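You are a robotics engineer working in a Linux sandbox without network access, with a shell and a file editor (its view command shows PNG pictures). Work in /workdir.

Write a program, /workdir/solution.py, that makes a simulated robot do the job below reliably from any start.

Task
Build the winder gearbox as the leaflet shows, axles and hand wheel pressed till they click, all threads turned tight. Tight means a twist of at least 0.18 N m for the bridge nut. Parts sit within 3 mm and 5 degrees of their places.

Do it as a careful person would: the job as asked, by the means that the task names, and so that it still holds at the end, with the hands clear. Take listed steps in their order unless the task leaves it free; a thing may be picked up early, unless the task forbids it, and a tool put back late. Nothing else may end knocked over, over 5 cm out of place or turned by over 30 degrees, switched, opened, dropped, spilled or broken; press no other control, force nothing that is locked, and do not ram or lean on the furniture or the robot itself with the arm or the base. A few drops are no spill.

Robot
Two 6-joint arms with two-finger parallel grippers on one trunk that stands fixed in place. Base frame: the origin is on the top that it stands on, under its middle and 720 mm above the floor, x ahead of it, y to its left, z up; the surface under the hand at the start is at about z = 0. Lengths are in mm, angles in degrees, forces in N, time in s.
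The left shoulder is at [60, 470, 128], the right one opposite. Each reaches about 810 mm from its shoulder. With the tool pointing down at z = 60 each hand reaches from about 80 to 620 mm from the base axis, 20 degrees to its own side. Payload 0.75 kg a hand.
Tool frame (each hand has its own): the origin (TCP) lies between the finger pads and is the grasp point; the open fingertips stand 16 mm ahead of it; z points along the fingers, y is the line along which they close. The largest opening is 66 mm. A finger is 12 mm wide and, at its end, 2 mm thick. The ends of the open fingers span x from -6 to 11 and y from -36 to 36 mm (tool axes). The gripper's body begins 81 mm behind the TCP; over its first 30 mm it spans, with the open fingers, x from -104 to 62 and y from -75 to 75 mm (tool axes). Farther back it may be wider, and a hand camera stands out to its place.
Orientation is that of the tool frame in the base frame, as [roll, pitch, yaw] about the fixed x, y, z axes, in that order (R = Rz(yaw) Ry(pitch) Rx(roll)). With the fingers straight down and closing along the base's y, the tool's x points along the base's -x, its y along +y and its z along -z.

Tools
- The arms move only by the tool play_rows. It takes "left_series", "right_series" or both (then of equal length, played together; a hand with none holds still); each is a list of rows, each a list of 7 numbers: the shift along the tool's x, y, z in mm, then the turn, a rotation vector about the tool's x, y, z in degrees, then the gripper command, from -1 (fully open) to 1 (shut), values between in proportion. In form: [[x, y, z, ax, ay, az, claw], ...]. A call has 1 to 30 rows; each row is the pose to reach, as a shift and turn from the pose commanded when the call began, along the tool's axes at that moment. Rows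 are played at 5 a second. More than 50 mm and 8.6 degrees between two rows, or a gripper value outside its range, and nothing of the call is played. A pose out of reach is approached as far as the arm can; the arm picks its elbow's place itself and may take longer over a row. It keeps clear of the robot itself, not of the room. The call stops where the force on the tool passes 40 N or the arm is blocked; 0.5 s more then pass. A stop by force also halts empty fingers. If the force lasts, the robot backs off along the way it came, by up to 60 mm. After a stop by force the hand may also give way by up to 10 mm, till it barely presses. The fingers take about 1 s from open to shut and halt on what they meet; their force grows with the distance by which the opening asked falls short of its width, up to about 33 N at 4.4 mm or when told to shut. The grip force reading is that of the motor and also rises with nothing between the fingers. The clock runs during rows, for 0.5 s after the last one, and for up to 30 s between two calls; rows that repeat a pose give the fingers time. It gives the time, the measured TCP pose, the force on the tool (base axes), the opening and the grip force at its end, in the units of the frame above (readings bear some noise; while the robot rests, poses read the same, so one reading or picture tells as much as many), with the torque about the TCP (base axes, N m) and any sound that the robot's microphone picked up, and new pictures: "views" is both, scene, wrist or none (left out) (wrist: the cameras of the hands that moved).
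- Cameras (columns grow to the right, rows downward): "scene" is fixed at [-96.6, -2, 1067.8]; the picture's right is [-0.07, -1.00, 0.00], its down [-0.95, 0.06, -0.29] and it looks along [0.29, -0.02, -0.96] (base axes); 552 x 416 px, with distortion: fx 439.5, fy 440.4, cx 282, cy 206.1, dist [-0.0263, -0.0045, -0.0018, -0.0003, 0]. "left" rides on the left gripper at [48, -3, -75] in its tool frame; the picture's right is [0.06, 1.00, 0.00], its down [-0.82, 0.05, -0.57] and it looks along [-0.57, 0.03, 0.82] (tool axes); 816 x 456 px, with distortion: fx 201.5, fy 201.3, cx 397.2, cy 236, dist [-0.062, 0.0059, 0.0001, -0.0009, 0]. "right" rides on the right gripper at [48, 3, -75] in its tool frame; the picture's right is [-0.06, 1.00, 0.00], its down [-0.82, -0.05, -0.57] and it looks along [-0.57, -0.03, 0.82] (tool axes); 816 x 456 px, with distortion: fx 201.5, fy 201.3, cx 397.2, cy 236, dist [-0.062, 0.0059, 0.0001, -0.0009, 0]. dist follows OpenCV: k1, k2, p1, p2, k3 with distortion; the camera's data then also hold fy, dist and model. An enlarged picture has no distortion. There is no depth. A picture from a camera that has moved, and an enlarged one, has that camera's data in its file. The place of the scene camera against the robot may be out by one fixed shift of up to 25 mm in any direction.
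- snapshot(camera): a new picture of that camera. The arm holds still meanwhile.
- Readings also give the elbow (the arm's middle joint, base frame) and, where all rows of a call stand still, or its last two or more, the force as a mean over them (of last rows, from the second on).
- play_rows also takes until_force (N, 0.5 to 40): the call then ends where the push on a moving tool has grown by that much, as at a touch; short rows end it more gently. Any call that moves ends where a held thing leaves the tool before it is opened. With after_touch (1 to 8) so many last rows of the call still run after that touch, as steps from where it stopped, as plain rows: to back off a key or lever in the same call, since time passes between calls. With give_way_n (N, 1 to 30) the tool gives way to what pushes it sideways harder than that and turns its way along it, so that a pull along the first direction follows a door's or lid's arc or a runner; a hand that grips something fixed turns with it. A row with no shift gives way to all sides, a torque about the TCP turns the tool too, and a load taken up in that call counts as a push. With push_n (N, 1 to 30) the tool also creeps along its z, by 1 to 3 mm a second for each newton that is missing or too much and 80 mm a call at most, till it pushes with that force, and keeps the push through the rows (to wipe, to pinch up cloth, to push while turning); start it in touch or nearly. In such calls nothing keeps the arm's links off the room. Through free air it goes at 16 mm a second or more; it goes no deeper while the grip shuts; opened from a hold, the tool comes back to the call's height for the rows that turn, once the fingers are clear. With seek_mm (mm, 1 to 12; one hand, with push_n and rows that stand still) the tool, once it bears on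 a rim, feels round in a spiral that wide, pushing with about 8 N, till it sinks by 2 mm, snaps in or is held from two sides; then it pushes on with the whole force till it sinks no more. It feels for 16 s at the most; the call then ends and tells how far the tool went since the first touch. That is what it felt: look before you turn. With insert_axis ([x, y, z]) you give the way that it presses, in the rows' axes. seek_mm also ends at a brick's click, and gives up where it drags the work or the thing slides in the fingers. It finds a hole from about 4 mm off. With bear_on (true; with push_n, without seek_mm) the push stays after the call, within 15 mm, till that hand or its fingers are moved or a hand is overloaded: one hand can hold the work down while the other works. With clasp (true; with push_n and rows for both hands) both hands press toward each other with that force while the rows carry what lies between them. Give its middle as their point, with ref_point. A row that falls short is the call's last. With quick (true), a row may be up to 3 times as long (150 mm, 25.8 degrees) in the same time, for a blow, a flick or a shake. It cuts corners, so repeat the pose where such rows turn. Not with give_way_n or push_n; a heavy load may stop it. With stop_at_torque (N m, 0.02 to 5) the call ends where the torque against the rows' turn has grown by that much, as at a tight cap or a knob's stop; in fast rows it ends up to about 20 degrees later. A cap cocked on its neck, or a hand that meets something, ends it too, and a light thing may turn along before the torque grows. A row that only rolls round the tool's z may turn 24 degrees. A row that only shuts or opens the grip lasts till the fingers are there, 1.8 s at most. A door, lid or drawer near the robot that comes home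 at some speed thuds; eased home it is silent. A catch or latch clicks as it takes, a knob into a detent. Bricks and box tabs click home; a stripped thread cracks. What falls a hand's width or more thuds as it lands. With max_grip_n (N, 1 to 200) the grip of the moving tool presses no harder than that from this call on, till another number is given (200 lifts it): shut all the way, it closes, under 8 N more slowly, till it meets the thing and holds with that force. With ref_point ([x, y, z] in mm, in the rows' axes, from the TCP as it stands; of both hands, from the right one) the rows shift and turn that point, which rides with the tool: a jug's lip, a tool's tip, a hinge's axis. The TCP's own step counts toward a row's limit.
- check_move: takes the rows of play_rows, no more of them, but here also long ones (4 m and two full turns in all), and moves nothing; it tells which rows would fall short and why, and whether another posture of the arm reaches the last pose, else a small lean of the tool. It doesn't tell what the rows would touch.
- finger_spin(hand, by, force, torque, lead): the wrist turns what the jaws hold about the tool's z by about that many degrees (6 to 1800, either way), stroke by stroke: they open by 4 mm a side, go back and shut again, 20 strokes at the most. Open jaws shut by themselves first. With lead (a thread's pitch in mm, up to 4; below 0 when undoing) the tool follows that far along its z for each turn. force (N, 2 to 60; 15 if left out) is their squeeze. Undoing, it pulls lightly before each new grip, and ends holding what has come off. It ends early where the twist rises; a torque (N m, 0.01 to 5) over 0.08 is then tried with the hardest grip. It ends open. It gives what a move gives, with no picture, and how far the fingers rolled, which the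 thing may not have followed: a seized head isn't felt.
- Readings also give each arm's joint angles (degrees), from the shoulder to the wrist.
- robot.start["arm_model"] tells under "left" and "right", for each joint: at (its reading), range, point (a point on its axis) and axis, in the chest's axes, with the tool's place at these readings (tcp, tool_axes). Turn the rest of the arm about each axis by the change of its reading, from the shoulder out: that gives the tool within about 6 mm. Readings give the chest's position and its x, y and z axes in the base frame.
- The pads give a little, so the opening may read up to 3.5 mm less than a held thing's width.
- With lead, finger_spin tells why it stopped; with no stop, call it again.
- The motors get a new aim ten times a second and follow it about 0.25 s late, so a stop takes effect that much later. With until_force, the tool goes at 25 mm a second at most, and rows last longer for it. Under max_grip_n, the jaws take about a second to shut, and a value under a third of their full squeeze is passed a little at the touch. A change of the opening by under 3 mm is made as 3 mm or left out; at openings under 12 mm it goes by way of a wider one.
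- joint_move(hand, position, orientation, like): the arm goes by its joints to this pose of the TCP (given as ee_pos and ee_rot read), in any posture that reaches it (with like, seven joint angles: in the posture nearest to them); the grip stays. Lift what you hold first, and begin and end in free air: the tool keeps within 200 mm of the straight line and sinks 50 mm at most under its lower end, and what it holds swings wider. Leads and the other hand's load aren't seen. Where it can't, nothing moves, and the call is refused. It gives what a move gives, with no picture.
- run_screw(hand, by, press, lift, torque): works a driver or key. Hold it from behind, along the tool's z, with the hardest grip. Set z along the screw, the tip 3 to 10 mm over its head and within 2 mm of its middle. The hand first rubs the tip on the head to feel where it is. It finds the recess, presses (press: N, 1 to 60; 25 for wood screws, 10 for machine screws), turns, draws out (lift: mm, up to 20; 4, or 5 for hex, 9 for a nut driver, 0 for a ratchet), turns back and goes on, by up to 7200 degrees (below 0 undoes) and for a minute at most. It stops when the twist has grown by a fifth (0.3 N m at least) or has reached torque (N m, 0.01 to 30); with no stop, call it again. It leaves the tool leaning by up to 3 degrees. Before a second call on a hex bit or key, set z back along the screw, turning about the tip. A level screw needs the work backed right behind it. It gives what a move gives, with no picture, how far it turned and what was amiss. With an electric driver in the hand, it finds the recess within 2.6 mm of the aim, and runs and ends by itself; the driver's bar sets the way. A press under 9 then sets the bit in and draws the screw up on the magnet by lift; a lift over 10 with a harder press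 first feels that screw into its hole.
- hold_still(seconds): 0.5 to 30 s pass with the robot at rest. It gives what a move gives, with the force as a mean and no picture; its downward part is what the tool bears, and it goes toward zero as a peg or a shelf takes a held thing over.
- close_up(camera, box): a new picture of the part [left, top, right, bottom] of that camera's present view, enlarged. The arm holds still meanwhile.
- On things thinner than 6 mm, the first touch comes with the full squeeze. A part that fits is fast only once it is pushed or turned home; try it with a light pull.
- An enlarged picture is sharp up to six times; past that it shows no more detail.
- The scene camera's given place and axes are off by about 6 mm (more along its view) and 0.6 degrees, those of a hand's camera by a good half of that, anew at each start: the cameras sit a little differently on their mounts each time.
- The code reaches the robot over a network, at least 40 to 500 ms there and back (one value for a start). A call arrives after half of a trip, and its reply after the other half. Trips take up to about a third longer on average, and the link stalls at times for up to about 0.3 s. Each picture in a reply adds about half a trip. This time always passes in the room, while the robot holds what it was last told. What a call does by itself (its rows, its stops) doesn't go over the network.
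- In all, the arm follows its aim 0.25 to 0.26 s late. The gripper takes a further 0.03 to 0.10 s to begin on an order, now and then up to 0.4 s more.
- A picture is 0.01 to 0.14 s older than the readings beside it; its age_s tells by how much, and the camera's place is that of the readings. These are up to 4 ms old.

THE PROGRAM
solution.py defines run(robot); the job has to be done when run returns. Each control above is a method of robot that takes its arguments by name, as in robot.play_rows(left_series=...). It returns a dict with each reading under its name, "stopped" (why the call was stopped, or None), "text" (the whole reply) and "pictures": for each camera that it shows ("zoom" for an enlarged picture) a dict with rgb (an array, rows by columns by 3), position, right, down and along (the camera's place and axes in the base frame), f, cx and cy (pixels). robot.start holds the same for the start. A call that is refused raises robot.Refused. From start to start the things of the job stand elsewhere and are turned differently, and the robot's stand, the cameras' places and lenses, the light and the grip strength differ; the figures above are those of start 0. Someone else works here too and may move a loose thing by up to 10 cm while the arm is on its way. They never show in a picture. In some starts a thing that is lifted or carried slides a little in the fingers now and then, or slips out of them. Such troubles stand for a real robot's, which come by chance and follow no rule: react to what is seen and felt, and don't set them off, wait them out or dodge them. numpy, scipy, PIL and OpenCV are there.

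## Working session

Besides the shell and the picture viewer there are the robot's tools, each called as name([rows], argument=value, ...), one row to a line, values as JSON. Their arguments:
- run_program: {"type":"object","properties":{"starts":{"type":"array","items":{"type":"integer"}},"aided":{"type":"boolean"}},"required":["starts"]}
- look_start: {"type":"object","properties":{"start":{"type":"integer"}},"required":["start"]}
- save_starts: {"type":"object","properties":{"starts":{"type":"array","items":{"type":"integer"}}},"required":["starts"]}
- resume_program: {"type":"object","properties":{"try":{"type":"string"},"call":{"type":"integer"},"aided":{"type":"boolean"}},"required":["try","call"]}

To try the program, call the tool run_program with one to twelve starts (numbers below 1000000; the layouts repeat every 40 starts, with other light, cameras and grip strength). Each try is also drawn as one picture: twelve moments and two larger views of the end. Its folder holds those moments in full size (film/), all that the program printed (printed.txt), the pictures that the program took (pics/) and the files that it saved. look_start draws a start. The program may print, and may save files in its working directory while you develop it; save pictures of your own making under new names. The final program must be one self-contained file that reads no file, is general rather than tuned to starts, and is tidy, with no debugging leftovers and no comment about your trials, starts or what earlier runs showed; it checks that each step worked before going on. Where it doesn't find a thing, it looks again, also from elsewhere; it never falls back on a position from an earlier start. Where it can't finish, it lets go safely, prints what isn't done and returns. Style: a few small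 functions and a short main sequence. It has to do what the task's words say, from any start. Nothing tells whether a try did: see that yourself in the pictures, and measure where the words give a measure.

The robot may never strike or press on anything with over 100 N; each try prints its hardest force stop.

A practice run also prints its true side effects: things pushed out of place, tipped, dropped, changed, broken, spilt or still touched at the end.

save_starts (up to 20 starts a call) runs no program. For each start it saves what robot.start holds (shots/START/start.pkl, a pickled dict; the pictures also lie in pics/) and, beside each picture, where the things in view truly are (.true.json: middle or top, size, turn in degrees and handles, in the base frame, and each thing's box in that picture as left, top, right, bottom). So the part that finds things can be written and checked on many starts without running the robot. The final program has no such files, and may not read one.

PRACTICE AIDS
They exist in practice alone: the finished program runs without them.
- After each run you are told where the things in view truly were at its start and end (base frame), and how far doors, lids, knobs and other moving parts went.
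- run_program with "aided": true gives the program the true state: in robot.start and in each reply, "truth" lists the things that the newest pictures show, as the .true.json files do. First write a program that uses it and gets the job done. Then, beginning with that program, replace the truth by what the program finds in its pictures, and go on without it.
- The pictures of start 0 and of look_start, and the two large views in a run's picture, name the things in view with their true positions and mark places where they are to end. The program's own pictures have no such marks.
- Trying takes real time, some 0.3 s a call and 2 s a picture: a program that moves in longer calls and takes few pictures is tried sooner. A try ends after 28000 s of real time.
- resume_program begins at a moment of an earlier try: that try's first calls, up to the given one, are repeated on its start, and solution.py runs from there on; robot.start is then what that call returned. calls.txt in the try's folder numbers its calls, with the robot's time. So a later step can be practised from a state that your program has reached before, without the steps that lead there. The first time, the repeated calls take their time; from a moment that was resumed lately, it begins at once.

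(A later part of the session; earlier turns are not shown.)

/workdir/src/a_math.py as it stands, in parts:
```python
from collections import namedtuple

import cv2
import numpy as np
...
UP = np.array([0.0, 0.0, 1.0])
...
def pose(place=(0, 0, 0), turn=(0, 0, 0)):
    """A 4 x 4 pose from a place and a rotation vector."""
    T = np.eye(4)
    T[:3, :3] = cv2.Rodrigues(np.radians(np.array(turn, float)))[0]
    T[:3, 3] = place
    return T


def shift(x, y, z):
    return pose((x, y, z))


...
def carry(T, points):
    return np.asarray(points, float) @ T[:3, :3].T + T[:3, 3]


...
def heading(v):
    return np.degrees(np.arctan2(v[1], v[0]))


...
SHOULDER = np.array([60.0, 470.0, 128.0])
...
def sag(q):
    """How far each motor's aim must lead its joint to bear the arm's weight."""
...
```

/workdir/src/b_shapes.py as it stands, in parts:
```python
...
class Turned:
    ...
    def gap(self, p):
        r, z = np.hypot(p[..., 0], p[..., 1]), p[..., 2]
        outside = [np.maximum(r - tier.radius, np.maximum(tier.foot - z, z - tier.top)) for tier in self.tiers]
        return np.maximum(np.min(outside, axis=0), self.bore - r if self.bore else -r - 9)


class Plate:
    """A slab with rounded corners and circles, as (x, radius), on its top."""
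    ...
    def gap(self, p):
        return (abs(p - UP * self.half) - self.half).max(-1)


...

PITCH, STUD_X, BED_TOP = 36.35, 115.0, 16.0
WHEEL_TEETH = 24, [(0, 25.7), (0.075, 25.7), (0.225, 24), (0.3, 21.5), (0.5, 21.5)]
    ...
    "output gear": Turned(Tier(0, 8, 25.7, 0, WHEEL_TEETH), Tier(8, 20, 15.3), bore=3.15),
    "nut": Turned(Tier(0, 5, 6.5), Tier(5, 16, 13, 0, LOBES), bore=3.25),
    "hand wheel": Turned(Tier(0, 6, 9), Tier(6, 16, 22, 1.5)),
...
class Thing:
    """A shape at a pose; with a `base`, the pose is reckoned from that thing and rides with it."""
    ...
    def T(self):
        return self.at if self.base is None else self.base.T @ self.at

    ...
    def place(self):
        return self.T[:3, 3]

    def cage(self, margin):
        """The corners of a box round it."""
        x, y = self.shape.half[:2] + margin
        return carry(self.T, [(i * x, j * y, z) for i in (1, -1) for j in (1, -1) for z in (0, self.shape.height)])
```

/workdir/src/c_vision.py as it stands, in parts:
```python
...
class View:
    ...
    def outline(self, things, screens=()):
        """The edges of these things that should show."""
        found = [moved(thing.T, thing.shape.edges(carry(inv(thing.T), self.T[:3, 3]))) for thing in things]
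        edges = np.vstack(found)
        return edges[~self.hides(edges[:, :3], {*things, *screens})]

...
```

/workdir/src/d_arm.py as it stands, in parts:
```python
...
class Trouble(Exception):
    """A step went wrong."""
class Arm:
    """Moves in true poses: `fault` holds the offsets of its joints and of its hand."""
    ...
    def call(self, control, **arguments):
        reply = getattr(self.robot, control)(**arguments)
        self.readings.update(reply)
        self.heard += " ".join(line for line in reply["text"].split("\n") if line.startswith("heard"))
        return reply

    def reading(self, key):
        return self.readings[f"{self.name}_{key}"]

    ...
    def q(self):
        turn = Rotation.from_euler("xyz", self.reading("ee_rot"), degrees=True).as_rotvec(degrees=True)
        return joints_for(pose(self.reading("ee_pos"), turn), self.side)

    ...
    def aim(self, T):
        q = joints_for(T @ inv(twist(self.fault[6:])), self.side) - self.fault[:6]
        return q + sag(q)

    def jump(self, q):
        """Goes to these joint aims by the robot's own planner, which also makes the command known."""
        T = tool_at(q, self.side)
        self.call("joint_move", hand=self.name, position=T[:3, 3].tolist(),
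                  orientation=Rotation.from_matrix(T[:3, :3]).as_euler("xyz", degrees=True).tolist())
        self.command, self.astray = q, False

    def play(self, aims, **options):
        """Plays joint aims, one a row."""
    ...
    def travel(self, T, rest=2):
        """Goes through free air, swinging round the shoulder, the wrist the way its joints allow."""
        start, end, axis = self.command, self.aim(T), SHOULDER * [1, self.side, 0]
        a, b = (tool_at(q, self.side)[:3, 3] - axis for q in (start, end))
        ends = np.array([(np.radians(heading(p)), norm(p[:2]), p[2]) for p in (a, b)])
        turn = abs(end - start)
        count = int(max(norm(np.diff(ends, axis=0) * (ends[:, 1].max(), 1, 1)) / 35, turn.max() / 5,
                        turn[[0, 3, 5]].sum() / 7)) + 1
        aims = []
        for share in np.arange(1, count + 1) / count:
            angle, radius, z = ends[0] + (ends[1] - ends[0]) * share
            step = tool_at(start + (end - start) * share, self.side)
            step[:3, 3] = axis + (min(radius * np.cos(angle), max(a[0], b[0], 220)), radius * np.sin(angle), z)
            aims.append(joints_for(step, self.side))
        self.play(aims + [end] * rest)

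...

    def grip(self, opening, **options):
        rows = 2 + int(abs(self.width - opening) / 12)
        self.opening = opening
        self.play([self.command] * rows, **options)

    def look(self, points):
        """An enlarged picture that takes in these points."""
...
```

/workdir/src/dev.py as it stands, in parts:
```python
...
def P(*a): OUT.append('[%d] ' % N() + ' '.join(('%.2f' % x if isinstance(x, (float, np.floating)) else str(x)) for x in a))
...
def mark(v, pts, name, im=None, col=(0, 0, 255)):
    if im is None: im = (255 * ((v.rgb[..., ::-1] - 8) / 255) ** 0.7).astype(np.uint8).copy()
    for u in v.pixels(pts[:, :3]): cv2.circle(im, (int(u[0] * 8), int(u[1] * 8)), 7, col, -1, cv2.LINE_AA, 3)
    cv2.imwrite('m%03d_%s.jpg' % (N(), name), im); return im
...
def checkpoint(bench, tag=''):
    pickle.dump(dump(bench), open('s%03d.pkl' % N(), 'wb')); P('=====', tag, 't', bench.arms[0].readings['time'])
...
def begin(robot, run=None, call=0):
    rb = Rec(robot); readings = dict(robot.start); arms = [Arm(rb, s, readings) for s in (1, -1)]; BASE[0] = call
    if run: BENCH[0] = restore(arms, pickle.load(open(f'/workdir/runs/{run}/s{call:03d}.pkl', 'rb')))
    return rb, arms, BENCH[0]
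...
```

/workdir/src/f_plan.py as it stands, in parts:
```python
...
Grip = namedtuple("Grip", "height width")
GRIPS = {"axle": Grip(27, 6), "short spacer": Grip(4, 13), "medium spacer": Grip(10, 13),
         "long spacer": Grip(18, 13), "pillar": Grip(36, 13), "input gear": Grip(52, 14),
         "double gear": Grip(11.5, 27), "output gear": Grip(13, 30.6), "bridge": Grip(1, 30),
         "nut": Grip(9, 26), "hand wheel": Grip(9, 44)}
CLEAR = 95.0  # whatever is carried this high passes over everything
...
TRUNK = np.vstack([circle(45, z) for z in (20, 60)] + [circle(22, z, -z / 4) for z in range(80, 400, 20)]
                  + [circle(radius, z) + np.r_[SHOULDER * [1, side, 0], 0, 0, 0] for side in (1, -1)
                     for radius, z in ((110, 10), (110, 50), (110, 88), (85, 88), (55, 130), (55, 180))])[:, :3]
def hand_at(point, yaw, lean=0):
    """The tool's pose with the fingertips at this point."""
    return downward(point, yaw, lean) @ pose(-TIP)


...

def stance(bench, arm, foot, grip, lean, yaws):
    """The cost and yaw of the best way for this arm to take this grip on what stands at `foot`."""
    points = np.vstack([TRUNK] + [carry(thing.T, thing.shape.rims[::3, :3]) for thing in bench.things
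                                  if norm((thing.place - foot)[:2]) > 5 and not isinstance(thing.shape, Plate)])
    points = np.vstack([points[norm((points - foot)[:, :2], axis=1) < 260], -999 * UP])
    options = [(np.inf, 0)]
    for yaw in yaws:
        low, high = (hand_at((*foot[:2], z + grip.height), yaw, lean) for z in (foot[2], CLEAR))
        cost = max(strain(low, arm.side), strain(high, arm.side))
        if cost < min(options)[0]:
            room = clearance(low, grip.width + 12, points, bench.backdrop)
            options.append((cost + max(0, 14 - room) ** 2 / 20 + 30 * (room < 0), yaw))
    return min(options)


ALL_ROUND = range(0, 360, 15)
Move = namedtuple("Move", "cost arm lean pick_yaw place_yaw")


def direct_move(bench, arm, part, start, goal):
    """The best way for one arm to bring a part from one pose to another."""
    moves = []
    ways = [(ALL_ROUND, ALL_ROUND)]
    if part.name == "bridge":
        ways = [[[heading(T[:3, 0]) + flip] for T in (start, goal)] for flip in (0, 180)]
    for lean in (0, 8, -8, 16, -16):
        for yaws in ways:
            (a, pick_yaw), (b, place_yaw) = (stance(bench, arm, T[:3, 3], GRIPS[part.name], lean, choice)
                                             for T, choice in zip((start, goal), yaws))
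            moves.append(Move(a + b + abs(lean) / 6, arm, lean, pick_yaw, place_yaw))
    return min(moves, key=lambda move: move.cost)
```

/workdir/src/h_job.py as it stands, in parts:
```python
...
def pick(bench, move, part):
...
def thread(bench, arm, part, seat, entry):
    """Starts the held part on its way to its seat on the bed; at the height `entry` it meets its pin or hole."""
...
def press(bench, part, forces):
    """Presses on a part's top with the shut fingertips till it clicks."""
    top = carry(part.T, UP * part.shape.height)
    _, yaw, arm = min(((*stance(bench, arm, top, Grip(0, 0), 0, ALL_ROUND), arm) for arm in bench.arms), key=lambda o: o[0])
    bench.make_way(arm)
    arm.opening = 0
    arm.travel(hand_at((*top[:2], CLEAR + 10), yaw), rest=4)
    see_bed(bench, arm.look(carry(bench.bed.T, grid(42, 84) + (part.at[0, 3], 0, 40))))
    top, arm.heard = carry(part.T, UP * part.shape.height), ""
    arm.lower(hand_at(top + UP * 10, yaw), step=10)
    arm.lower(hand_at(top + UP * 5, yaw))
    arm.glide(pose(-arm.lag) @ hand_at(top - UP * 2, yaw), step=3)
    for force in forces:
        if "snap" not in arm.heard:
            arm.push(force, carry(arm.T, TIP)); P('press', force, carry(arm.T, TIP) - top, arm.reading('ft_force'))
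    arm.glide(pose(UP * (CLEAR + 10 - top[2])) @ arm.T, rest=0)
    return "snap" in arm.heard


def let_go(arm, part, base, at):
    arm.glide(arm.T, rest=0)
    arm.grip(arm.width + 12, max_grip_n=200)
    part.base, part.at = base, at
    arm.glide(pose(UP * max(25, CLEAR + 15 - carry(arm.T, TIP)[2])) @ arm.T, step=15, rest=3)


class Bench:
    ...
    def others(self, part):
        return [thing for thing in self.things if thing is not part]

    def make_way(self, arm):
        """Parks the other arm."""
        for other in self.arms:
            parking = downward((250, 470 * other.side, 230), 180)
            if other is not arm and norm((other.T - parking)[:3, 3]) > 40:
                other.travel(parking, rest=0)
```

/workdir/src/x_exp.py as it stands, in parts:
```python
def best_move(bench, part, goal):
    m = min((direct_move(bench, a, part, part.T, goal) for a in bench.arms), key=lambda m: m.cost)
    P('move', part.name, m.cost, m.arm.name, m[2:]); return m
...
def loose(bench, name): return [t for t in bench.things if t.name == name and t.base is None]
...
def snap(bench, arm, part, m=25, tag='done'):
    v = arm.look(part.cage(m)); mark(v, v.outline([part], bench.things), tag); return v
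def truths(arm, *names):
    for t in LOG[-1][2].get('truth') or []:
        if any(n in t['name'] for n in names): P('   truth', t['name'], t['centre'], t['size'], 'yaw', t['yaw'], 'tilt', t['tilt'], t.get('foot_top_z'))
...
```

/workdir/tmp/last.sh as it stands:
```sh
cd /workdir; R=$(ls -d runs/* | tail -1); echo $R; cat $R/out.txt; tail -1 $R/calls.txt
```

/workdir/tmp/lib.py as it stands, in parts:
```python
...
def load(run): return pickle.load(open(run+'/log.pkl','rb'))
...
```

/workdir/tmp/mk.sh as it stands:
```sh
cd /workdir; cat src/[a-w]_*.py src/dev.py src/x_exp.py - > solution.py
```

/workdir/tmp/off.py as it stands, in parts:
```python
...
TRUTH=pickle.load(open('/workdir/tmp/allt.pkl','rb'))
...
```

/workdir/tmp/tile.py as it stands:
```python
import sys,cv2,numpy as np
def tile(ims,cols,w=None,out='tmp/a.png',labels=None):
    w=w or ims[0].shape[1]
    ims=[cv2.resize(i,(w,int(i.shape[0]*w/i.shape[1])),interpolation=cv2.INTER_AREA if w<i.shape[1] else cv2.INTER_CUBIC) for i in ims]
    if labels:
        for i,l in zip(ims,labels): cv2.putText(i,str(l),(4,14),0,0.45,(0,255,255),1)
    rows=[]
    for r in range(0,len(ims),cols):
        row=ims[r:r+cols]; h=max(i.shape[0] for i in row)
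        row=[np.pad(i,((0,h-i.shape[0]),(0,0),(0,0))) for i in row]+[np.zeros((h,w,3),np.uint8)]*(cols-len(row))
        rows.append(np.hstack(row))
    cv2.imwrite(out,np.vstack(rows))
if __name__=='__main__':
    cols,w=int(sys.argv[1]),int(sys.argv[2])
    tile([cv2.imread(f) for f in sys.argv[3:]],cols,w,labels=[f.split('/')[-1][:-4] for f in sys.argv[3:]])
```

View /workdir/tmp/a.png

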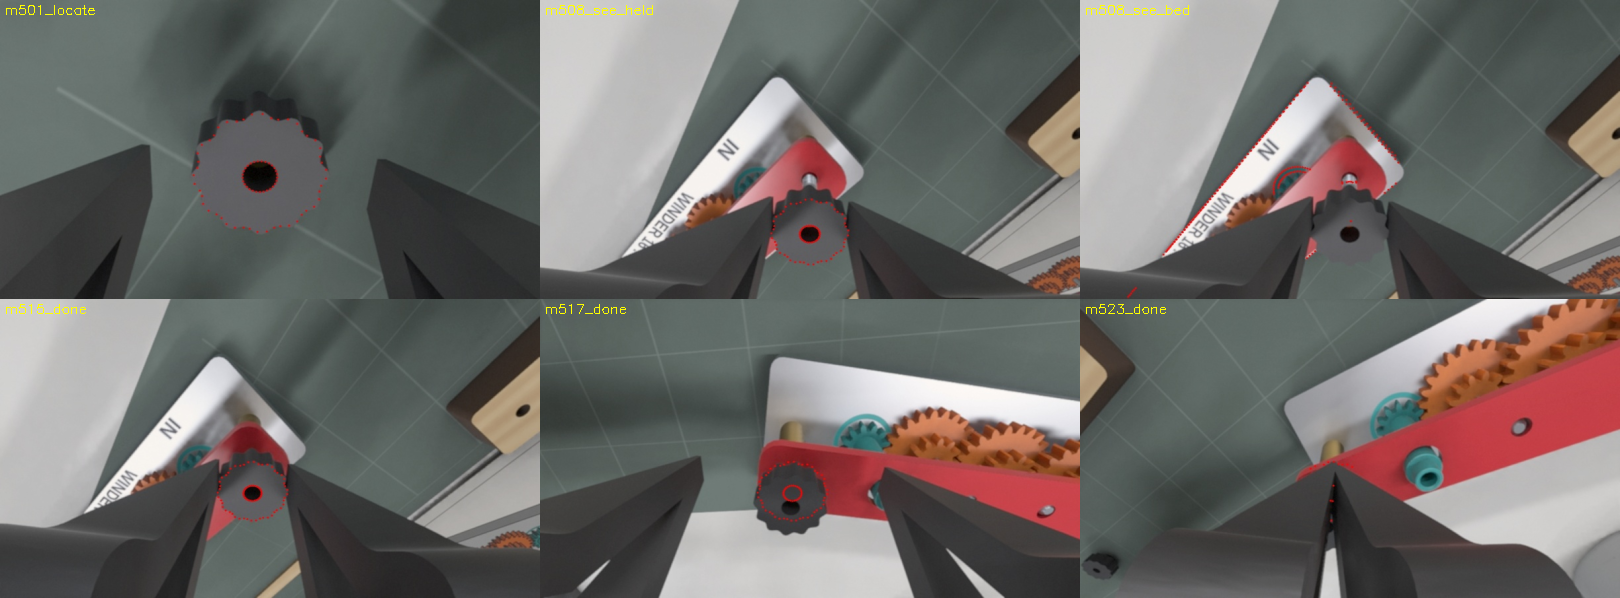

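```bash
cd /workdir; sed -i 's/Turned(Tier(0, 5, 6.5), Tier(5, 16, 13, 0, LOBES), bore=3.25)/Turned(Tier(0, 4, 6.5), Tier(4, 15, 13, 0, LOBES), bore=3.15)/' src/b_shapes.py; sed -i 's/"nut": Grip(9, 26)/"nut": Grip(8, 26)/' src/f_plan.py; sh tmp/mk.sh <<'EOF'
def roll(arm, q5, step, **o):
    a = arm.command.copy(); n = int(abs(q5 - a[5]) / step) + 1
    try: arm.play([np.r_[a[:5], v] for v in np.linspace(a[5], q5, n + 1)[1:]], **o); return True
    except Trouble: return False
@guarded
def run(robot):
    rb, arms, bench = begin(robot, '027_start0', 515)
    arm = arms[0]; part = [t for t in bench.things if t.base is arm][0]; bed = bench.bed; seat = shift(-STUD_X, 0, 70)
    def show(tag): P(tag, carry(inv(bed.T @ seat), arm.T[:3, 3]), 'q5', arm.q[5], 'lead', arm.command - arm.q - sag(arm.q), 'F', arm.reading('ft_force'), 'M', arm.reading('moment')[2], 'w', arm.width)
    show('start')
    for k in range(9):
        free = roll(arm, 150, 10, stop_at_torque=0.15); show('turned'); arm.look(part.cage(20)); truths(arm, 'nut', 'bed')
        if not free: break
        arm.grip(38); roll(arm, -150, 22); show('back'); arm.grip(0)
    checkpoint(bench, 'stopped')
    for k in range(6):
        roll(arm, arm.command[5] + 2, 1); show('tighten')
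    arm.look(part.cage(20)); truths(arm, 'nut', 'bed')
EOF
```

```text
(no output)
```

resume_program(try="027_start0", call=515, aided=true)

```text
start 0: the program ran to its end; ended at 1143 s after 50 calls; force stops 0; side effects: gb nut0 is still touched; picture: runs/028_start0/film.png
truly, at the start (base frame, mm): gearbox bed middle [213.0, 36.0, 39.0], turned -102.0 degrees; short spacer middle [295.0, 310.0, 4.0], turned 98.0 degrees; medium spacer middle [298.0, 371.0, 9.0], turned 66.0 degrees; long spacer middle [132.0, 202.0, 13.0], turned 2.0 degrees; input gear middle [182.0, -403.0, 34.0], turned -75.0 degrees; double gear middle [333.0, -167.0, 9.0], turned -42.0 degrees; double gear middle [87.0, -269.0, 9.0], turned -8.0 degrees; double gear middle [109.0, -156.0, 9.0], turned 8.0 degrees; output gear middle [277.0, -267.0, 10.0], turned 142.0 degrees; pillar middle [207.0, 362.0, 24.0], turned 174.0 degrees; pillar middle [308.0, 188.0, 24.0], turned 51.0 degrees; gearbox bridge middle [350.0, 40.0, 15.0], turned -90.0 degrees; gear axle middle [355.0, 391.0, 38.0], turned -90.0 degrees; gear axle middle [355.0, 353.0, 38.0], turned -90.0 degrees; gear axle middle [355.0, 315.0, 38.0], turned -90.0 degrees; gear axle middle [355.0, 277.0, 38.0], turned -90.0 degrees
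truly, at the end (base frame, mm): gearbox bed middle [211.0, 38.0, 39.0], turned -101.0 degrees; long spacer middle [197.0, -33.0, 29.0], turned -9.0 degrees; input gear middle [225.0, 110.0, 50.0], turned -21.0 degrees; double gear middle [218.0, 74.0, 25.0], turned -4.0 degrees; double gear middle [211.0, 38.0, 33.0], turned -17.0 degrees; double gear middle [204.0, 2.0, 42.0], turned 9.0 degrees; output gear middle [197.0, -33.0, 53.0], turned 173.0 degrees; pillar middle [233.0, 151.0, 40.0], turned 130.0 degrees; pillar middle [189.0, -74.0, 40.0], turned -12.0 degrees; gearbox bridge middle [210.0, 39.0, 67.0], turned -101.0 degrees; gear axle middle [225.0, 110.0, 38.0], turned -164.0 degrees; gear axle middle [218.0, 74.0, 38.0], turned -114.0 degrees; gear axle middle [211.0, 38.0, 38.0], turned -119.0 degrees; gear axle middle [204.0, 3.0, 38.0], turned -116.0 degrees; bridge nut middle [233.0, 151.0, 77.0], turned 103.0 degrees; bridge nut middle [258.0, 397.0, 8.0], turned -156.0 degrees
```

```bash
cd /workdir; sh tmp/last.sh | cut -c1-200
```

```text
runs/028_start0
[515] start [-0.96 -1.   31.  ] q5 -2.70 lead [-0.16  1.1   0.57 -0.17 -0.38 -0.29] F [-0.4, 1.1, 11.3] M -0.14 w 24.60
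[516] turned [ 2.5   0.49 30.4 ] q5 149.50 lead [-0.31  0.81  0.82 -0.17  0.05  0.5 ] F [-0.4, 1.3, 4.7] M 0.09 w 24.60
[517]    truth gearbox bed [213.0, 36.0, 39.0] [260.0, 76.0, 78.0] yaw -102.00 tilt 0 [0.0, 78.0]
[517]    truth bridge nut [236.0, 149.0, 83.0] [26.0, 26.0, 15.0] yaw -28.00 tilt 0 [75.0, 91.0]
[519] back [-0.15 -2.44 26.38] q5 -149.38 lead [-0.23  0.46  0.43 -0.18 -0.06 -0.62] F [1.1, -0.3, 2.6] M -0.14 w 37.60
[522] turned [ 0.87 -4.39 25.47] q5 149.75 lead [ 0.07  0.35  0.37 -0.05 -0.4   0.25] F [0.0, -1.9, 2.7] M 0.13 w 24.60
[523]    truth gearbox bed [212.0, 37.0, 39.0] [260.0, 76.0, 78.0] yaw -101.00 tilt 0 [0.0, 78.0]
[523]    truth bridge nut [234.0, 150.0, 82.0] [26.0, 26.0, 15.0] yaw 30.00 tilt 0 [75.0, 90.0]
[525] back [ 0.96 -4.43 25.  ] q5 -149.45 lead [ 0.03  0.36  0.27  0.01  0.1  -0.55] F [1.0, -2.4, 1.8] M -0.11 w 37.60
[528] turned [ 1.19 -3.92 24.25] q5 149.68 lead [ 0.09  0.27  0.23 -0.16  0.    0.32] F [1.2, -2.8, 1.6] M 0.09 w 24.40
[529]    truth gearbox bed [211.0, 37.0, 39.0] [260.0, 76.0, 78.0] yaw -101.00 tilt 0 [0.0, 78.0]
[529]    truth bridge nut [234.0, 150.0, 81.0] [26.0, 26.0, 15.0] yaw 88.00 tilt 0 [74.0, 89.0]
[531] back [-0.12 -5.24 24.6 ] q5 -149.58 lead [ 0.05  0.29  0.27 -0.04 -0.28 -0.42] F [-0.4, 1.4, -0.4] M -0.07 w 37.60
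[534] turned [ 0.47 -3.9  23.37] q5 149.34 lead [-0.03  0.19  0.14 -0.07 -0.    0.66] F [-0.8, -1.0, 0.0] M 0.16 w 24.60
[535]    truth gearbox bed [212.0, 38.0, 39.0] [260.0, 76.0, 78.0] yaw -101.00 tilt 0 [0.0, 78.0]
[535]    truth bridge nut [234.0, 151.0, 81.0] [26.0, 26.0, 15.0] yaw 148.00 tilt 0 [73.0, 88.0]
[537] back [ 0.03 -4.94 23.57] q5 -149.60 lead [-0.01  0.2   0.16  0.02 -0.01 -0.4 ] F [0.1, 0.1, 0.2] M -0.11 w 37.60
[540] turned [ 0.37 -3.93 23.17] q5 149.45 lead [-0.04  0.19  0.1  -0.06  0.03  0.55] F [-0.2, 0.4, -0.3] M 0.18 w 24.40
[541]    truth gearbox bed [211.0, 38.0, 39.0] [260.0, 76.0, 78.0] yaw -101.00 tilt 0 [0.0, 78.0]
[541]    truth bridge nut [234.0, 151.0, 80.0] [26.0, 26.0, 15.0] yaw -151.00 tilt 0 [72.0, 87.0]
[543] back [-0.14 -5.19 23.4 ] q5 -149.04 lead [-0.03  0.15  0.2   0.09 -0.13 -0.96] F [-1.3, 0.0, -0.1] M -0.10 w 37.60
[546] turned [ 0.27 -3.94 23.  ] q5 149.42 lead [-0.03  0.11  0.17 -0.1  -0.09  0.58] F [0.0, 0.1, 0.4] M 0.13 w 24.40
[547]    truth gearbox bed [211.0, 38.0, 39.0] [260.0, 76.0, 78.0] yaw -101.00 tilt 0 [0.0, 78.0]
[547]    truth bridge nut [234.0, 151.0, 79.0] [26.0, 26.0, 15.0] yaw -91.00 tilt 0 [71.0, 86.0]
[549] back [-0.85 -5.21 23.65] q5 -149.19 lead [-0.03  0.16  0.23 -0.03 -0.35 -0.81] F [0.4, 0.3, -0.8] M -0.13 w 37.60
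[552] turned [ 0.44 -3.79 22.69] q5 149.37 lead [ 0.    0.09  0.12 -0.16  0.06  0.63] F [-1.2, -0.5, 0.1] M 0.12 w 24.40
[553]    truth gearbox bed [211.0, 38.0, 39.0] [260.0, 76.0, 78.0] yaw -101.00 tilt 0 [0.0, 78.0]
[553]    truth bridge nut [234.0, 151.0, 78.0] [26.0, 26.0, 15.0] yaw -32.00 tilt 0 [71.0, 86.0]
[555] back [-0.62 -4.84 23.14] q5 -149.58 lead [ 0.    0.09  0.22 -0.15 -0.21 -0.42] F [-0.7, 1.6, -1.7] M -0.04 w 37.60
[557] STOP stopped in row 23 (left hand): the torque grew by the amount asked; the commanded pose is now the measured one
[557] turned [ 0.2  -3.19 23.09] q5 65.10 lead [0.   0.96 0.58 0.01 0.01 0.  ] F [-0.4, 2.2, 0.0] M -0.34 w 24.40
[558]    truth gearbox bed [211.0, 38.0, 39.0] [260.0, 76.0, 78.0] yaw -101.00 tilt 0 [0.0, 79.0]
[558]    truth bridge nut [233.0, 151.0, 78.0] [26.0, 26.0, 15.0] yaw 112.00 tilt 0 [70.0, 85.0]
[558] ===== stopped t 1132.10
[559] tighten [ 0.11 -3.22 22.99] q5 65.64 lead [-0.02  0.96  0.56  0.04  0.02  1.47] F [-2.4, 1.4, 0.5] M 0.38 w 24.40
[560] tighten [ 0.14 -3.24 22.99] q5 67.11 lead [-0.06  0.94  0.58  0.12 -0.01  2.  ] F [-0.1, -2.0, 0.5] M 0.43 w 24.40
[561] tighten [ 0.17 -3.25 22.99] q5 69.17 lead [-0.04  0.95  0.57  0.08  0.01  1.93] F [0.1, -1.0, 0.1] M 0.51 w 24.40
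[562] tighten [ 0.21 -3.28 22.98] q5 71.02 lead [-0.07  0.99  0.52  0.14  0.08  2.08] F [-0.5, -1.8, -0.1] M 0.48 w 24.40
[563] tighten [ 0.15 -3.31 22.98] q5 72.89 lead [-0.05  1.02  0.48  0.1   0.11  2.21] F [-0.3, -1.2, 0.4] M 0.51 w 24.40
[564] tighten [ 0.07 -3.26 22.99] q5 75.23 lead [-0.08  0.98  0.53  0.11  0.03  1.87] F [-0.4, -1.2, -0.7] M 0.53 w 24.40
[565]    truth gearbox bed [211.0, 38.0, 39.0] [260.0, 76.0, 78.0] yaw -101.00 tilt 0 [0.0, 78.0]
[565]    truth bridge nut [233.0, 151.0, 77.0] [26.0, 26.0, 15.0] yaw 103.00 tilt 0 [70.0, 85.0]
[565] ===== end t 1141.90
565 1142.3 s close_up
```

```bash
cd /workdir; python3 - <<'EOF'
p='src/d_arm.py'; s=open(p).read()
s=s.replace('''        self.call("joint_move", hand=self.name, position=T[:3, 3].tolist(),
''','''        self.call("joint_move", hand=self.name, position=T[:3, 3].tolist(), like=self.reading("joint angles"),
''')
s=s.replace('''        start, end, axis = self.command, self.aim(T), SHOULDER * [1, self.side, 0]
''','''        if self.astray:
            self.jump(self.q + sag(self.q))
        start, end, axis = self.command, self.aim(T), SHOULDER * [1, self.side, 0]
''')
s=s.replace('''    def grip(self, opening''','''    def roll(self, angle, step, **options):
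        """Turns the last joint alone to this angle; returns whether nothing stopped it."""
        angles = np.linspace(self.command[5], angle, int(abs(angle - self.command[5]) / step) + 2)[1:]
        try:
            self.play([np.r_[self.command[:5], a] for a in angles], **options)
        except Trouble:
            return False
        return True

    def grip(self, opening''')
open(p,'w').write(s)
p='src/h_job.py'; s=open(p).read()
s=s.replace('''def let_go(''','''def tighten(arm):
    """Runs the held nut down its stud, stroke by stroke, and turns it tight; returns how far it went round."""
    start, turned, drag = arm.T, 0, []
    for _ in range(12):
        arm.play([np.r_[arm.aim(pose(-UP * (1 + min(turned / 360, 6))) @ start)[:5], arm.command[5]]])
        first = arm.q[5]
        if arm.roll(150, 10.1, stop_at_torque=0.15):
            drag.append(arm.reading("moment")[2])
        else:
            for _ in range(15):
                arm.roll(arm.command[5] + 1, 2); P('tight', arm.q[5], arm.reading('moment')[2])
                if arm.reading("moment")[2] > np.median(drag or [0.15]) + TIGHT:
                    return turned + arm.q[5] - first
        turned += arm.q[5] - first; P('turned', turned, carry(inv(start), arm.T[:3, 3]), arm.reading('ft_force'), arm.reading('moment')[2])
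        arm.grip(38)
        arm.roll(-150, 22)
        arm.grip(0)
    raise Trouble("a nut does not come tight")


TIGHT = 0.27  # N m, with a margin for the reading's noise


def let_go(''')
open(p,'w').write(s)
EOF
sh tmp/mk.sh <<'EOF'
@guarded
def run(robot):
    rb, arms, bench = begin(robot, '028_start0', 565); bed = bench.bed
    arms[1].astray = False; bed.at = pose((205.5, 42, -1.9), (0, 0, -100.4))
    let_go(arms[0], [t for t in bench.things if t.base is arms[0]][0], bed, shift(-STUD_X, 0, 70))
    part = loose(bench, 'nut')[0]; part.at = shift(249, 402, -2); x = STUD_X
    m = best_move(bench, part, bed.T @ shift(x, 0, 70)); arm = m.arm
    pick(bench, m, part)
    seat = pose((x, 0, 70), (0, 0, heading(part.T[:3, 0]) + m.place_yaw - m.pick_yaw - heading(bed.T[:3, 0])))
    hand, height = thread(bench, arm, part, seat, 81)
    P('tightened', tighten(arm)); let_go(arm, part, bed, seat); snap(bench, arm, part); truths(arm, 'nut', 'bed')
    checkpoint(bench, 'wheel')
    part = loose(bench, 'hand wheel')[0]; part.at = shift(293, -436, -2)
    m = best_move(bench, part, bed.T @ shift(-2 * PITCH, 0, 75)); arm = m.arm
    bench.make_way(arm); arm.opening = 60
    arm.travel(hand_at((170, -380, 110), 150, 40), rest=4); snap(bench, arm, part, 10, 'side'); truths(arm, 'wheel')
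    arm.travel(hand_at((250, -400, 160), 180, 0), rest=0)
    pick(bench, m, part); checkpoint(bench, 'wheel held')
    arm.travel(hand_at((250, -150, 160), 180, 0), rest=4)
    o = arms[0]; o.opening = 66; o.travel(hand_at((250, 20, 100), 90, 60), rest=4); v = o.look(part.cage(15)); mark(v, v.outline([part]), 'under')
EOF
```

```text
(no output)
```

resume_program(try="028_start0", call=565, aided=true)

```text
start 0: the program ran to its end; ended at 1430 s after 92 calls; force stops 0; side effects: none; picture: runs/029_start0/film.png
truly, at the start (base frame, mm): gearbox bed middle [213.0, 36.0, 39.0], turned -102.0 degrees; short spacer middle [295.0, 310.0, 4.0], turned 98.0 degrees; medium spacer middle [298.0, 371.0, 9.0], turned 66.0 degrees; long spacer middle [132.0, 202.0, 13.0], turned 2.0 degrees; input gear middle [182.0, -403.0, 34.0], turned -75.0 degrees; double gear middle [333.0, -167.0, 9.0], turned -42.0 degrees; double gear middle [87.0, -269.0, 9.0], turned -8.0 degrees; double gear middle [109.0, -156.0, 9.0], turned 8.0 degrees; output gear middle [277.0, -267.0, 10.0], turned 142.0 degrees; pillar middle [207.0, 362.0, 24.0], turned 174.0 degrees; pillar middle [308.0, 188.0, 24.0], turned 51.0 degrees; gearbox bridge middle [350.0, 40.0, 15.0], turned -90.0 degrees; gear axle middle [355.0, 391.0, 38.0], turned -90.0 degrees; gear axle middle [355.0, 353.0, 38.0], turned -90.0 degrees; gear axle middle [355.0, 315.0, 38.0], turned -90.0 degrees; gear axle middle [355.0, 277.0, 38.0], turned -90.0 degrees
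truly, at the end (base frame, mm): gearbox bed middle [207.0, 28.0, 39.0], turned -99.0 degrees; long spacer middle [196.0, -44.0, 29.0], turned -7.0 degrees; input gear middle [219.0, 100.0, 50.0], turned -19.0 degrees; double gear middle [213.0, 64.0, 25.0], turned -2.0 degrees; double gear middle [207.0, 28.0, 33.0], turned -14.0 degrees; double gear middle [202.0, -8.0, 42.0], turned 10.0 degrees; output gear middle [196.0, -43.0, 53.0], turned 175.0 degrees; pillar middle [225.0, 141.0, 40.0], turned 132.0 degrees; pillar middle [190.0, -85.0, 40.0], turned -10.0 degrees; gearbox bridge middle [207.0, 29.0, 67.0], turned -99.0 degrees; gear axle middle [196.0, -44.0, 38.0], turned -114.0 degrees; bridge nut middle [225.0, 142.0, 77.0], turned 105.0 degrees; bridge nut middle [190.0, -85.0, 79.0], turned 140.0 degrees; hand wheel middle [295.0, -440.0, 8.0], turned 177.0 degrees; bridge rest middle [350.0, 40.0, 6.0], turned -90.0 degrees; leaflet middle [491.0, -310.0, 133.0], turned 90.0 degrees
```

```bash
cd /workdir; sh tmp/last.sh | grep -v "fit see_held\|] held" | cut -c1-200;  R=$(ls -d runs/* | tail -1); python3 tmp/tile.py 2 816 $R/m*_side.jpg $(ls $R/m*_locate.jpg | tail -1) $R/m*_under.jpg $R/m*done.jpg
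```

```text
runs/029_start0
[568] move nut 1.40 left (8, 165, 105)
[571]   fit locate 77 0.70 [ 0.17  0.15  0.39 -0.01 -0.02 -0.96] at [247.5  402.2   -1.61]
[573]   fit locate 77 0.83 [-0.39  0.46  0.74 -0.03 -0.03  0.92] at [246.37 401.89  -0.87]
[575] gripped 24.80 [-2.65  2.02  7.08]
[580]   fit see_bed 111 0.85 [ 0.56  1.24 -0.14  0.02  0.02 -0.22] at [206.61  41.22  -2.04]
[581] off [-0.2  -0.19  1.3 ]
[581] hover [-0.04 -0.29 17.31 -0.11 -0.05 -0.11] F [-1.4, -0.8, 3.7] w 24.80
[582] enter [-0.08 -0.31  6.8  -0.17 -0.14  0.04] F [1.8, -7.4, 10.2] w 24.60
[584] turned 151.14 [-1.33 -3.4   0.22] [0.4, -1.7, -1.0] 0.16
[589] turned 450.44 [-1.76 -3.02  0.14] [-1.2, 3.3, 0.0] 0.14
[594] turned 749.94 [-0.59 -3.81 -0.48] [-2.3, 2.4, 0.1] 0.14
[599] turned 1049.40 [-1.4  -3.32 -0.11] [-1.6, 3.2, 0.8] 0.13
[604] turned 1348.46 [-1.01 -3.45  0.24] [-3.5, 10.3, 0.4] 0.11
[609] STOP stopped in row 7 (left hand): the held thing left the tool; the commanded pose is now the measured one
[610] tight -81.69 0.11
[611] tight -81.08 0.09
[612] tight -79.65 0.08
[613] tight -78.70 0.06
[614] tight -78.10 0.10
[615] tight -77.18 0.13
[616] tight -75.87 0.12
[617] tight -75.16 0.10
[618] tight -73.58 0.08
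[619] tight -72.64 0.01
[620] tight -72.07 0.11
[621] tight -70.65 0.08
[622] tight -69.66 0.10
[623] tight -68.78 0.09
[624] tight -68.08 0.09
[624] turned 1430.02 [-0.93 -1.49 -2.21] [1.9, -10.9, 2.0] 0.09
[629] turned 1729.54 [-5.57 -2.81 -7.13] [0.3, -6.1, 0.2] 0.10
[634] turned 2029.25 [-6.64 -2.66 -8.31] [0.1, -5.6, 0.3] 0.09
[639] turned 2328.31 [-5.06 -1.7  -8.03] [-0.3, 2.0, -0.2] 0.10
[644] turned 2627.83 [-5.81 -2.12 -8.17] [-0.6, 0.6, -0.1] 0.11
[649] turned 2927.36 [-5.5  -1.85 -7.73] [0.0, -1.0, 0.2] 0.06
[654] turned 3227.17 [-6.14 -2.44 -8.07] [1.7, -9.9, 1.9] 0.13
[657] Traceback (most recent call last):
  File "solution.py", line 902, in run
    try: f(robot)
         ~^^^^^^^
  File "solution.py", line 960, in run
    P('tightened', tighten(arm)); let_go(arm, part, bed, seat); snap(bench, arm, part); truths(arm, 'nut', 'bed')
                   ~~~~~~~^^^^^
  File "solution.py", line 812, in tighten
    raise Trouble("a nut does not come tight")
<run_path>.Trouble: a nut does not come tight

[657] ===== end t 1430.30
657 1430.3 s play_rows[ WARN:0@0.014] global loadsave.cpp:275 findDecoder imread_('runs/029_start0/m*_side.jpg'): can't open/read file: check file path/integrity
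[ WARN:0@0.028] global loadsave.cpp:275 findDecoder imread_('runs/029_start0/m*_under.jpg'): can't open/read file: check file path/integrity
[ WARN:0@0.028] global loadsave.cpp:275 findDecoder imread_('runs/029_start0/m*done.jpg'): can't open/read file: check file path/integrity
Traceback (most recent call last):
  File "/workdir/tmp/tile.py", line 15, in <module>
    tile([cv2.imread(f) for f in sys.argv[3:]],cols,w,labels=[f.split('/')[-1][:-4] for f in sys.argv[3:]])
    ~~~~^^^^^^^^^^^^^^^^^^^^^^^^^^^^^^^^^^^^^^^^^^^^^^^^^^^^^^^^^^^^^^^^^^^^^^^^^^^^^^^^^^^^^^^^^^^^^^^^^^^
  File "/workdir/tmp/tile.py", line 4, in tile
    ims=[cv2.resize(i,(w,int(i.shape[0]*w/i.shape[1])),interpolation=cv2.INTER_AREA if w<i.shape[1] else cv2.INTER_CUBIC) for i in ims]
                             ^^^^^^^
AttributeError: 'NoneType' object has no attribute 'shape'
```

View /workdir/tmp/a.png

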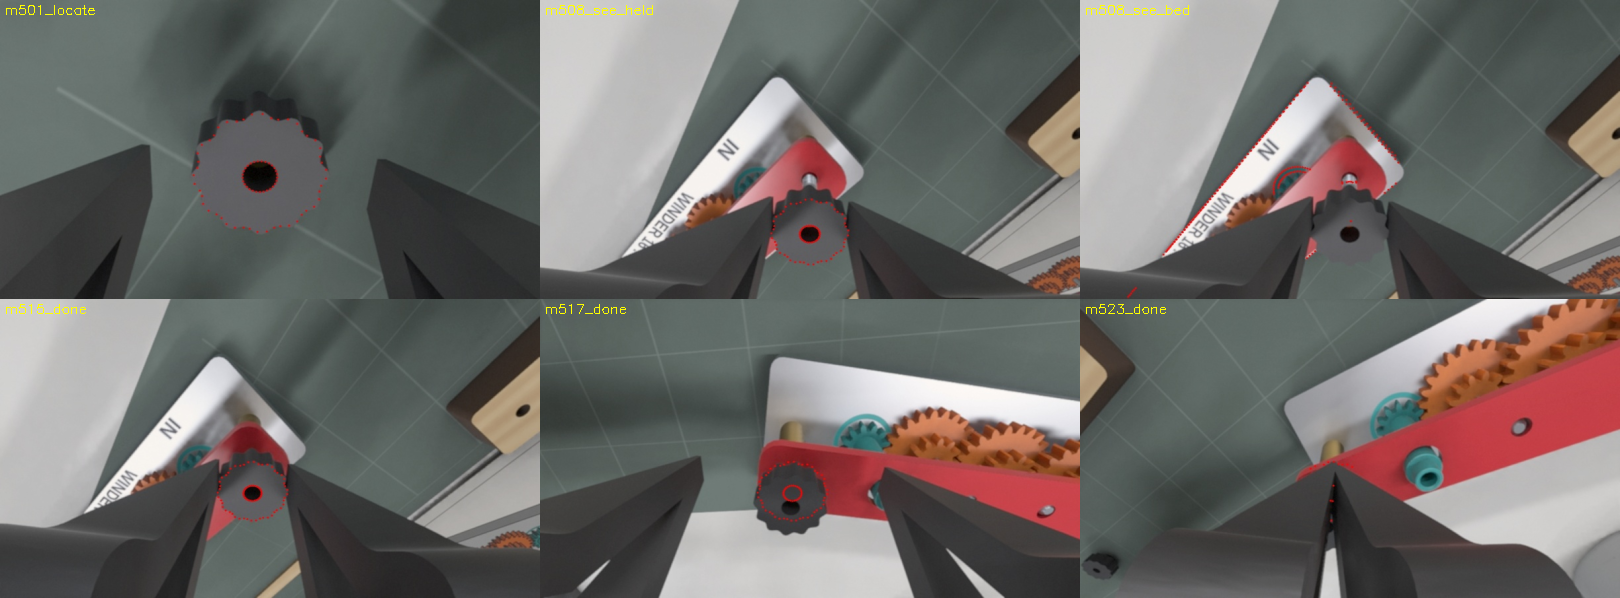

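```bash
cd /workdir; python3 - <<'EOF'
p='src/f_plan.py'; s=open(p).read()
a=s.index('ALL_ROUND =')
s=s[:a]+'''ALL_ROUND = range(0, 360, 15)
Move = namedtuple("Move", "cost arm lean pick_yaw place_yaw goal")


def best_move(bench, part, start, goal, leans):
    """The handiest way for one arm to bring a part from one pose to another."""
    best, ways = Move(np.inf, *[None] * 5), [(ALL_ROUND, ALL_ROUND)]
    if part.name == "bridge":
        ways = [[[heading(T[:3, 0]) + flip] for T in (start, goal)] for flip in (0, 180)]
    for lean, arm, yaws in product(leans, bench.arms, ways):
        cost, chosen = abs(lean) / 6, []
        for T, choice in zip((start, goal), yaws):
            if cost < best.cost:
                extra, yaw = stance(bench, arm, T[:3, 3], GRIPS[part.name], lean, choice, part)
                cost, chosen = cost + extra, chosen + [yaw]
        if cost < best.cost:
            best = Move(cost, arm, lean, *chosen, goal)
    return best


LEANS = 0, 8, -8, 16, -16, 24, -24


def stops(bench, part):
    """Where a part may be set down on its way: an axle in a free hole, anything else on the bare table."""
    if part.name == "axle":
        holes = [bench.bed.T @ shift(i * PITCH, 0, AXLE_FOOT) for i in range(-2, 3)]
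        return [T for T in holes if all(norm(T[:3, 3] - thing.place) > 5 for thing in bench.things)]
    spots = np.array(list(product(range(130, 320, 45), range(-300, 301, 50), [2])), float)
    room = np.min([thing.gap(spots + UP * thing.place[2]) for thing in bench.others(part)], axis=0)
    return [shift(x, y, 0) for x, y, _ in spots[room > part.shape.half[0] + 25]]


def next_move(bench, part, goal, straight):
    """The move to the goal, or to a stop on the way there if two moves are handier than one."""
    last_leans = [0] if part.name == "nut" else LEANS
    best = best_move(bench, part, part.T, goal, last_leans)
    least = best.cost - 3
    for stop in stops(bench, part) if least > 0 and not (straight and least < np.inf) else ():
        second = best_move(bench, part, stop, goal, last_leans[:2])
        if second.cost < least and norm((stop - goal)[:3, 3]) > 5:
            first = best_move(bench, part, part.T, stop, LEANS)
            if first.cost + second.cost < least:
                best, least = first, first.cost + second.cost
    if best.cost == np.inf:
        raise Trouble(f"the {part.name} is out of reach")
    return best
'''
s=s.replace('''def stance(bench, arm, foot, grip, lean, yaws):''','''def stance(bench, arm, foot, grip, lean, yaws, part):''')
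s=s.replace('''    points = np.vstack([TRUNK] + [carry(thing.T, thing.shape.rims[::3, :3]) for thing in bench.things
''','''    if norm(foot - SHOULDER * [1, arm.side, 0]) > 570 + 4 * abs(lean):
        return np.inf, 0
    points = np.vstack([TRUNK] + [carry(thing.T, thing.shape.rims[::3, :3]) for thing in bench.others(part)
''')
s=s.replace('"nut": Grip(8, 26)','"nut": Grip(6.5, 26)')
open(p,'w').write(s)
p='src/a_math.py'; s=open(p).read()
s=s.replace('from collections import namedtuple\n','from collections import namedtuple\nfrom itertools import product\n')
open(p,'w').write(s)
p='src/b_shapes.py'; s=open(p).read()
s=s.replace('PITCH, STUD_X, BED_TOP = 36.35, 115.0, 16.0','PITCH, STUD_X, BED_TOP, AXLE_FOOT = 36.35, 115.0, 16.0, 6.0')
s=s.replace('''    "stud":''','''    "rack": Plate(220, 40, 0, 20, 2), "rest": Plate(170, 46, 0, 12, 2),
    "stud":''')
open(p,'w').write(s)
p='src/h_job.py'; s=open(p).read()
s=s.replace('0, ALL_ROUND), arm)','0, ALL_ROUND, part), arm)')
s=s.replace('(1 + min(turned / 360, 6))','(2 + min(turned / 360, 4.5))')
open(p,'w').write(s)
EOF
cat > tmp/t20.py <<'EOF'
exec(open('/workdir/tmp/off.py').read())
for f in ('d_arm','f_plan','h_job'): exec(open(f'/workdir/src/{f}.py').read())
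NAMES={'gearbox bed':'bed','gear axle':'axle','gearbox bridge':'bridge'}
def layout(s):
    T=TRUTH[s]; mk=lambda t: Thing(NAMES.get(t['name'],t['name']),pose((*t['centre'][:2],t['foot_top_z'][0]),(0,0,t['yaw'])))
    th=[mk(t) for t in T]; bed=[t for t in th if t.name=='bed'][0]
    b=Bench([Arm(None,1,{}),Arm(None,-1,{})],bed); b.things+=[t for t in th if t is not bed]
    b.backdrop=max(t.place[0] for t in th)+38
    return b
if __name__=='__main__':
  for s in range(40):
    b=layout(s); out=[]; t0=time.time()
    holes=sorted(range(-2,3),key=lambda i:-norm(carry(b.bed.T,(i*PITCH,0,0))-SHOULDER))
    steps=[('axle',i*PITCH,6) for i in holes]+[('short spacer',0,16),('medium spacer',PITCH,16),('long spacer',2*PITCH,16),('input gear',-2*PITCH,16),('double gear',-PITCH,16),('double gear',0,25),('double gear',PITCH,34),('output gear',2*PITCH,43),('pillar',-115,16),('pillar',115,16),('bridge',0,64)]
    for name,x,z in steps:
        c=[t for t in b.things if t.name==name and t.base is None]
        if not c:
            if name!='axle': continue
            a=[t for t in TRUTH[s] if t['name']=='gear axle'][0]; c=[Thing('axle',shift(*a['centre'][:2],6))]; b.things+=c
        p=c[0]; goal=b.bed.T@shift(x,0,z); o=name[:2]
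        try:
            for k in range(2):
                m=next_move(b,p,goal,k>0); o+=' %s%d:%.0f'%(m.arm.name[0],m.lean,m.cost); p.at=m.goal
                if m.goal is goal: break
            if k or m.cost>2.5: out.append(o)
        except Trouble: out.append(o+' FAIL')
        p.base,p.at=b.bed,shift(x,0,z)
    print(s,'%.0fs'%(time.time()-t0),' | '.join(out))
EOF
python3 -c "
import pickle;T=pickle.load(open('tmp/allt.pkl','rb'));print(type(T),type(T[0]),str(T[0])[:300])"; python3 tmp/t20.py
```

```text
<class 'dict'> <class 'list'> [{'name': 'gearbox bed', 'centre': [213.0, 36.0, 39.0], 'size': [260.0, 76.0, 78.0], 'yaw': -102.0, 'tilt': 0, 'foot_top_z': [0.0, 78.0], 'box': [422, -20, 696, 118]}, {'name': 'short spacer', 'centre': [295.0, 310.0, 4.0], 'size': [13.0, 13.0, 9.0], 'yaw': 98.0, 'tilt': 0, 'foot_top_z': [0.0, 9.0],
0 8s in r0:1 l0:0 | pi l8:3
1 13s ax l24:4 | ax l16:3 | me l0:0 r0:0 | lo r16:3 | in r16:3 | pi l0:0 r0:0 | br r8:3
2 16s ax l16:3 | lo l0:0 r0:0 | in r0:0 l0:0 | pi l0:0 r0:0 | br r8:3
3 16s ax l8:3 r0:0 | ax l8:3 r0:0 | ax l24:4 | ax l16:3 | ax l8:3 | sh l0:0 r0:1 | me l0:0 r0:1 | pi l0:0 r0:0
4 11s ax l16:3 | ou r8:4 | pi l0:0 r0:0
5 20s in r0:0 l0:0 | do r-8:3 | pi l0:0 r0:0
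6 5s ou r16:5
7 3s ax l8:2 r0:0 | ax l8:2 r0:0 | ax l24:4 | ax l16:3
8 25s ax l16:4 | lo l0:0 r0:0 | in r16:3 | do r-16:5 | pi l0:0 r0:0
9 6s in r24:5 | do r8:3 | pi l8:3
10 7s ax l16:3 | pi l0:0 r0:0
11 11s in r0:0 l0:0 | pi l0:0 r0:0
12 25s in r24:4 | pi l-16:11
13 3s in r24:4 | do r8:3
14 7s ax l16:3 | pi l0:0 r0:0
15 5s ax l16:3 | in r0:0 l0:0
16 18s ax l16:4 | lo l0:0 r0:0 | in r0:0 l0:0 | pi l0:0 r0:0 | br r8:3
17 6s ax l0:0 r0:0 | ax l16:3 | pi l0:0 r0:0 | br r-8:4
18 20s ax l8:3 | lo l8:3 | in r0:0 l0:0 | do r16:3 | do r-8:3 | pi l0:0 r0:0
19 6s ax l0:0 r0:0 | lo r16:3 | pi l0:0 r0:0
20 16s ax l8:2 r0:0 | ax l8:2 r0:0 | ax l24:5 | ax l16:3 | sh l0:0 r0:0 | me l0:0 r0:0 | lo l0:0 r0:0 | pi l0:0 r0:0
21 14s ax l24:5 r0:0 | ax l24:5 r0:0 | ax l24:5 r0:0 | ax l24:6 | ax l24:6 | sh l0:1 r0:0 | lo l0:0 r0:0 | pi l0:0 r0:0
22 20s in r0:0 l0:0 | do r0:0 l0:0 | do r-8:4 | pi l0:0 r0:0 | br r8:3
23 19s ax l16:3 | ax l16:3 | me l0:0 r0:0 | lo l0:0 r0:0 | pi l0:0 r0:0
24 13s ax l24:5 r0:0 | ax l24:5 r0:0 | ax l24:5 r0:0 | ax l24:5 | ax l16:5 | sh l0:0 r0:0 | lo l0:0 r0:0 | pi l0:0 r0:0
25 19s in r0:0 l0:0 | do r-16:5 | pi l0:0 r0:0
26 6s ax l0:0 r0:0 | pi l0:0 r0:0
27 10s in r0:0 l0:0 | do r8:3 | pi l0:0 r0:0
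28 8s ax l0:0 r0:0 | ax l16:3 | me l8:3 | lo l-8:1 r0:0
29 12s ax l0:0 r0:1 | ax l8:3 | lo l0:0 r0:0 | in r16:3 | pi l0:0 r0:0
30 16s ax l16:3 | lo l0:0 r0:0 | in r0:0 l0:0 | pi l0:0 r0:0 | br r8:3
31 18s ax l24:4 | ax l16:3 | me l8:3 | lo l0:0 r0:0 | in r0:0 l0:0 | pi l0:0 r0:0
32 7s do r0:0 l0:0 | ou r0:0 l0:0 | pi l16:3 | br l-16:4
33 21s ax l24:4 | ax l16:3 | me l-16:5 | lo l0:0 r0:0 | in r16:3 | pi l0:0 r0:0
34 14s ax l0:0 r0:0 | ax l16:3 | me l0:0 r0:0 | lo l0:0 r0:0 | pi l0:0 r0:0
35 15s ax l16:3 | lo l0:0 r0:0 | in r0:0 l0:0 | pi l0:0 r0:0
36 7s pi l0:0 r0:1 | br r8:3
37 17s ax l24:4 | ax l16:3 | me l8:3 | lo l0:0 r0:0 | in r0:0 l0:0 | pi l0:0 r0:0 | br r8:3
38 6s ax l24:4 | ax l16:4 | ax l16:3 | ax l16:3 | ax l8:3 | pi l0:0 r0:1
39 1s ax l16:3
```

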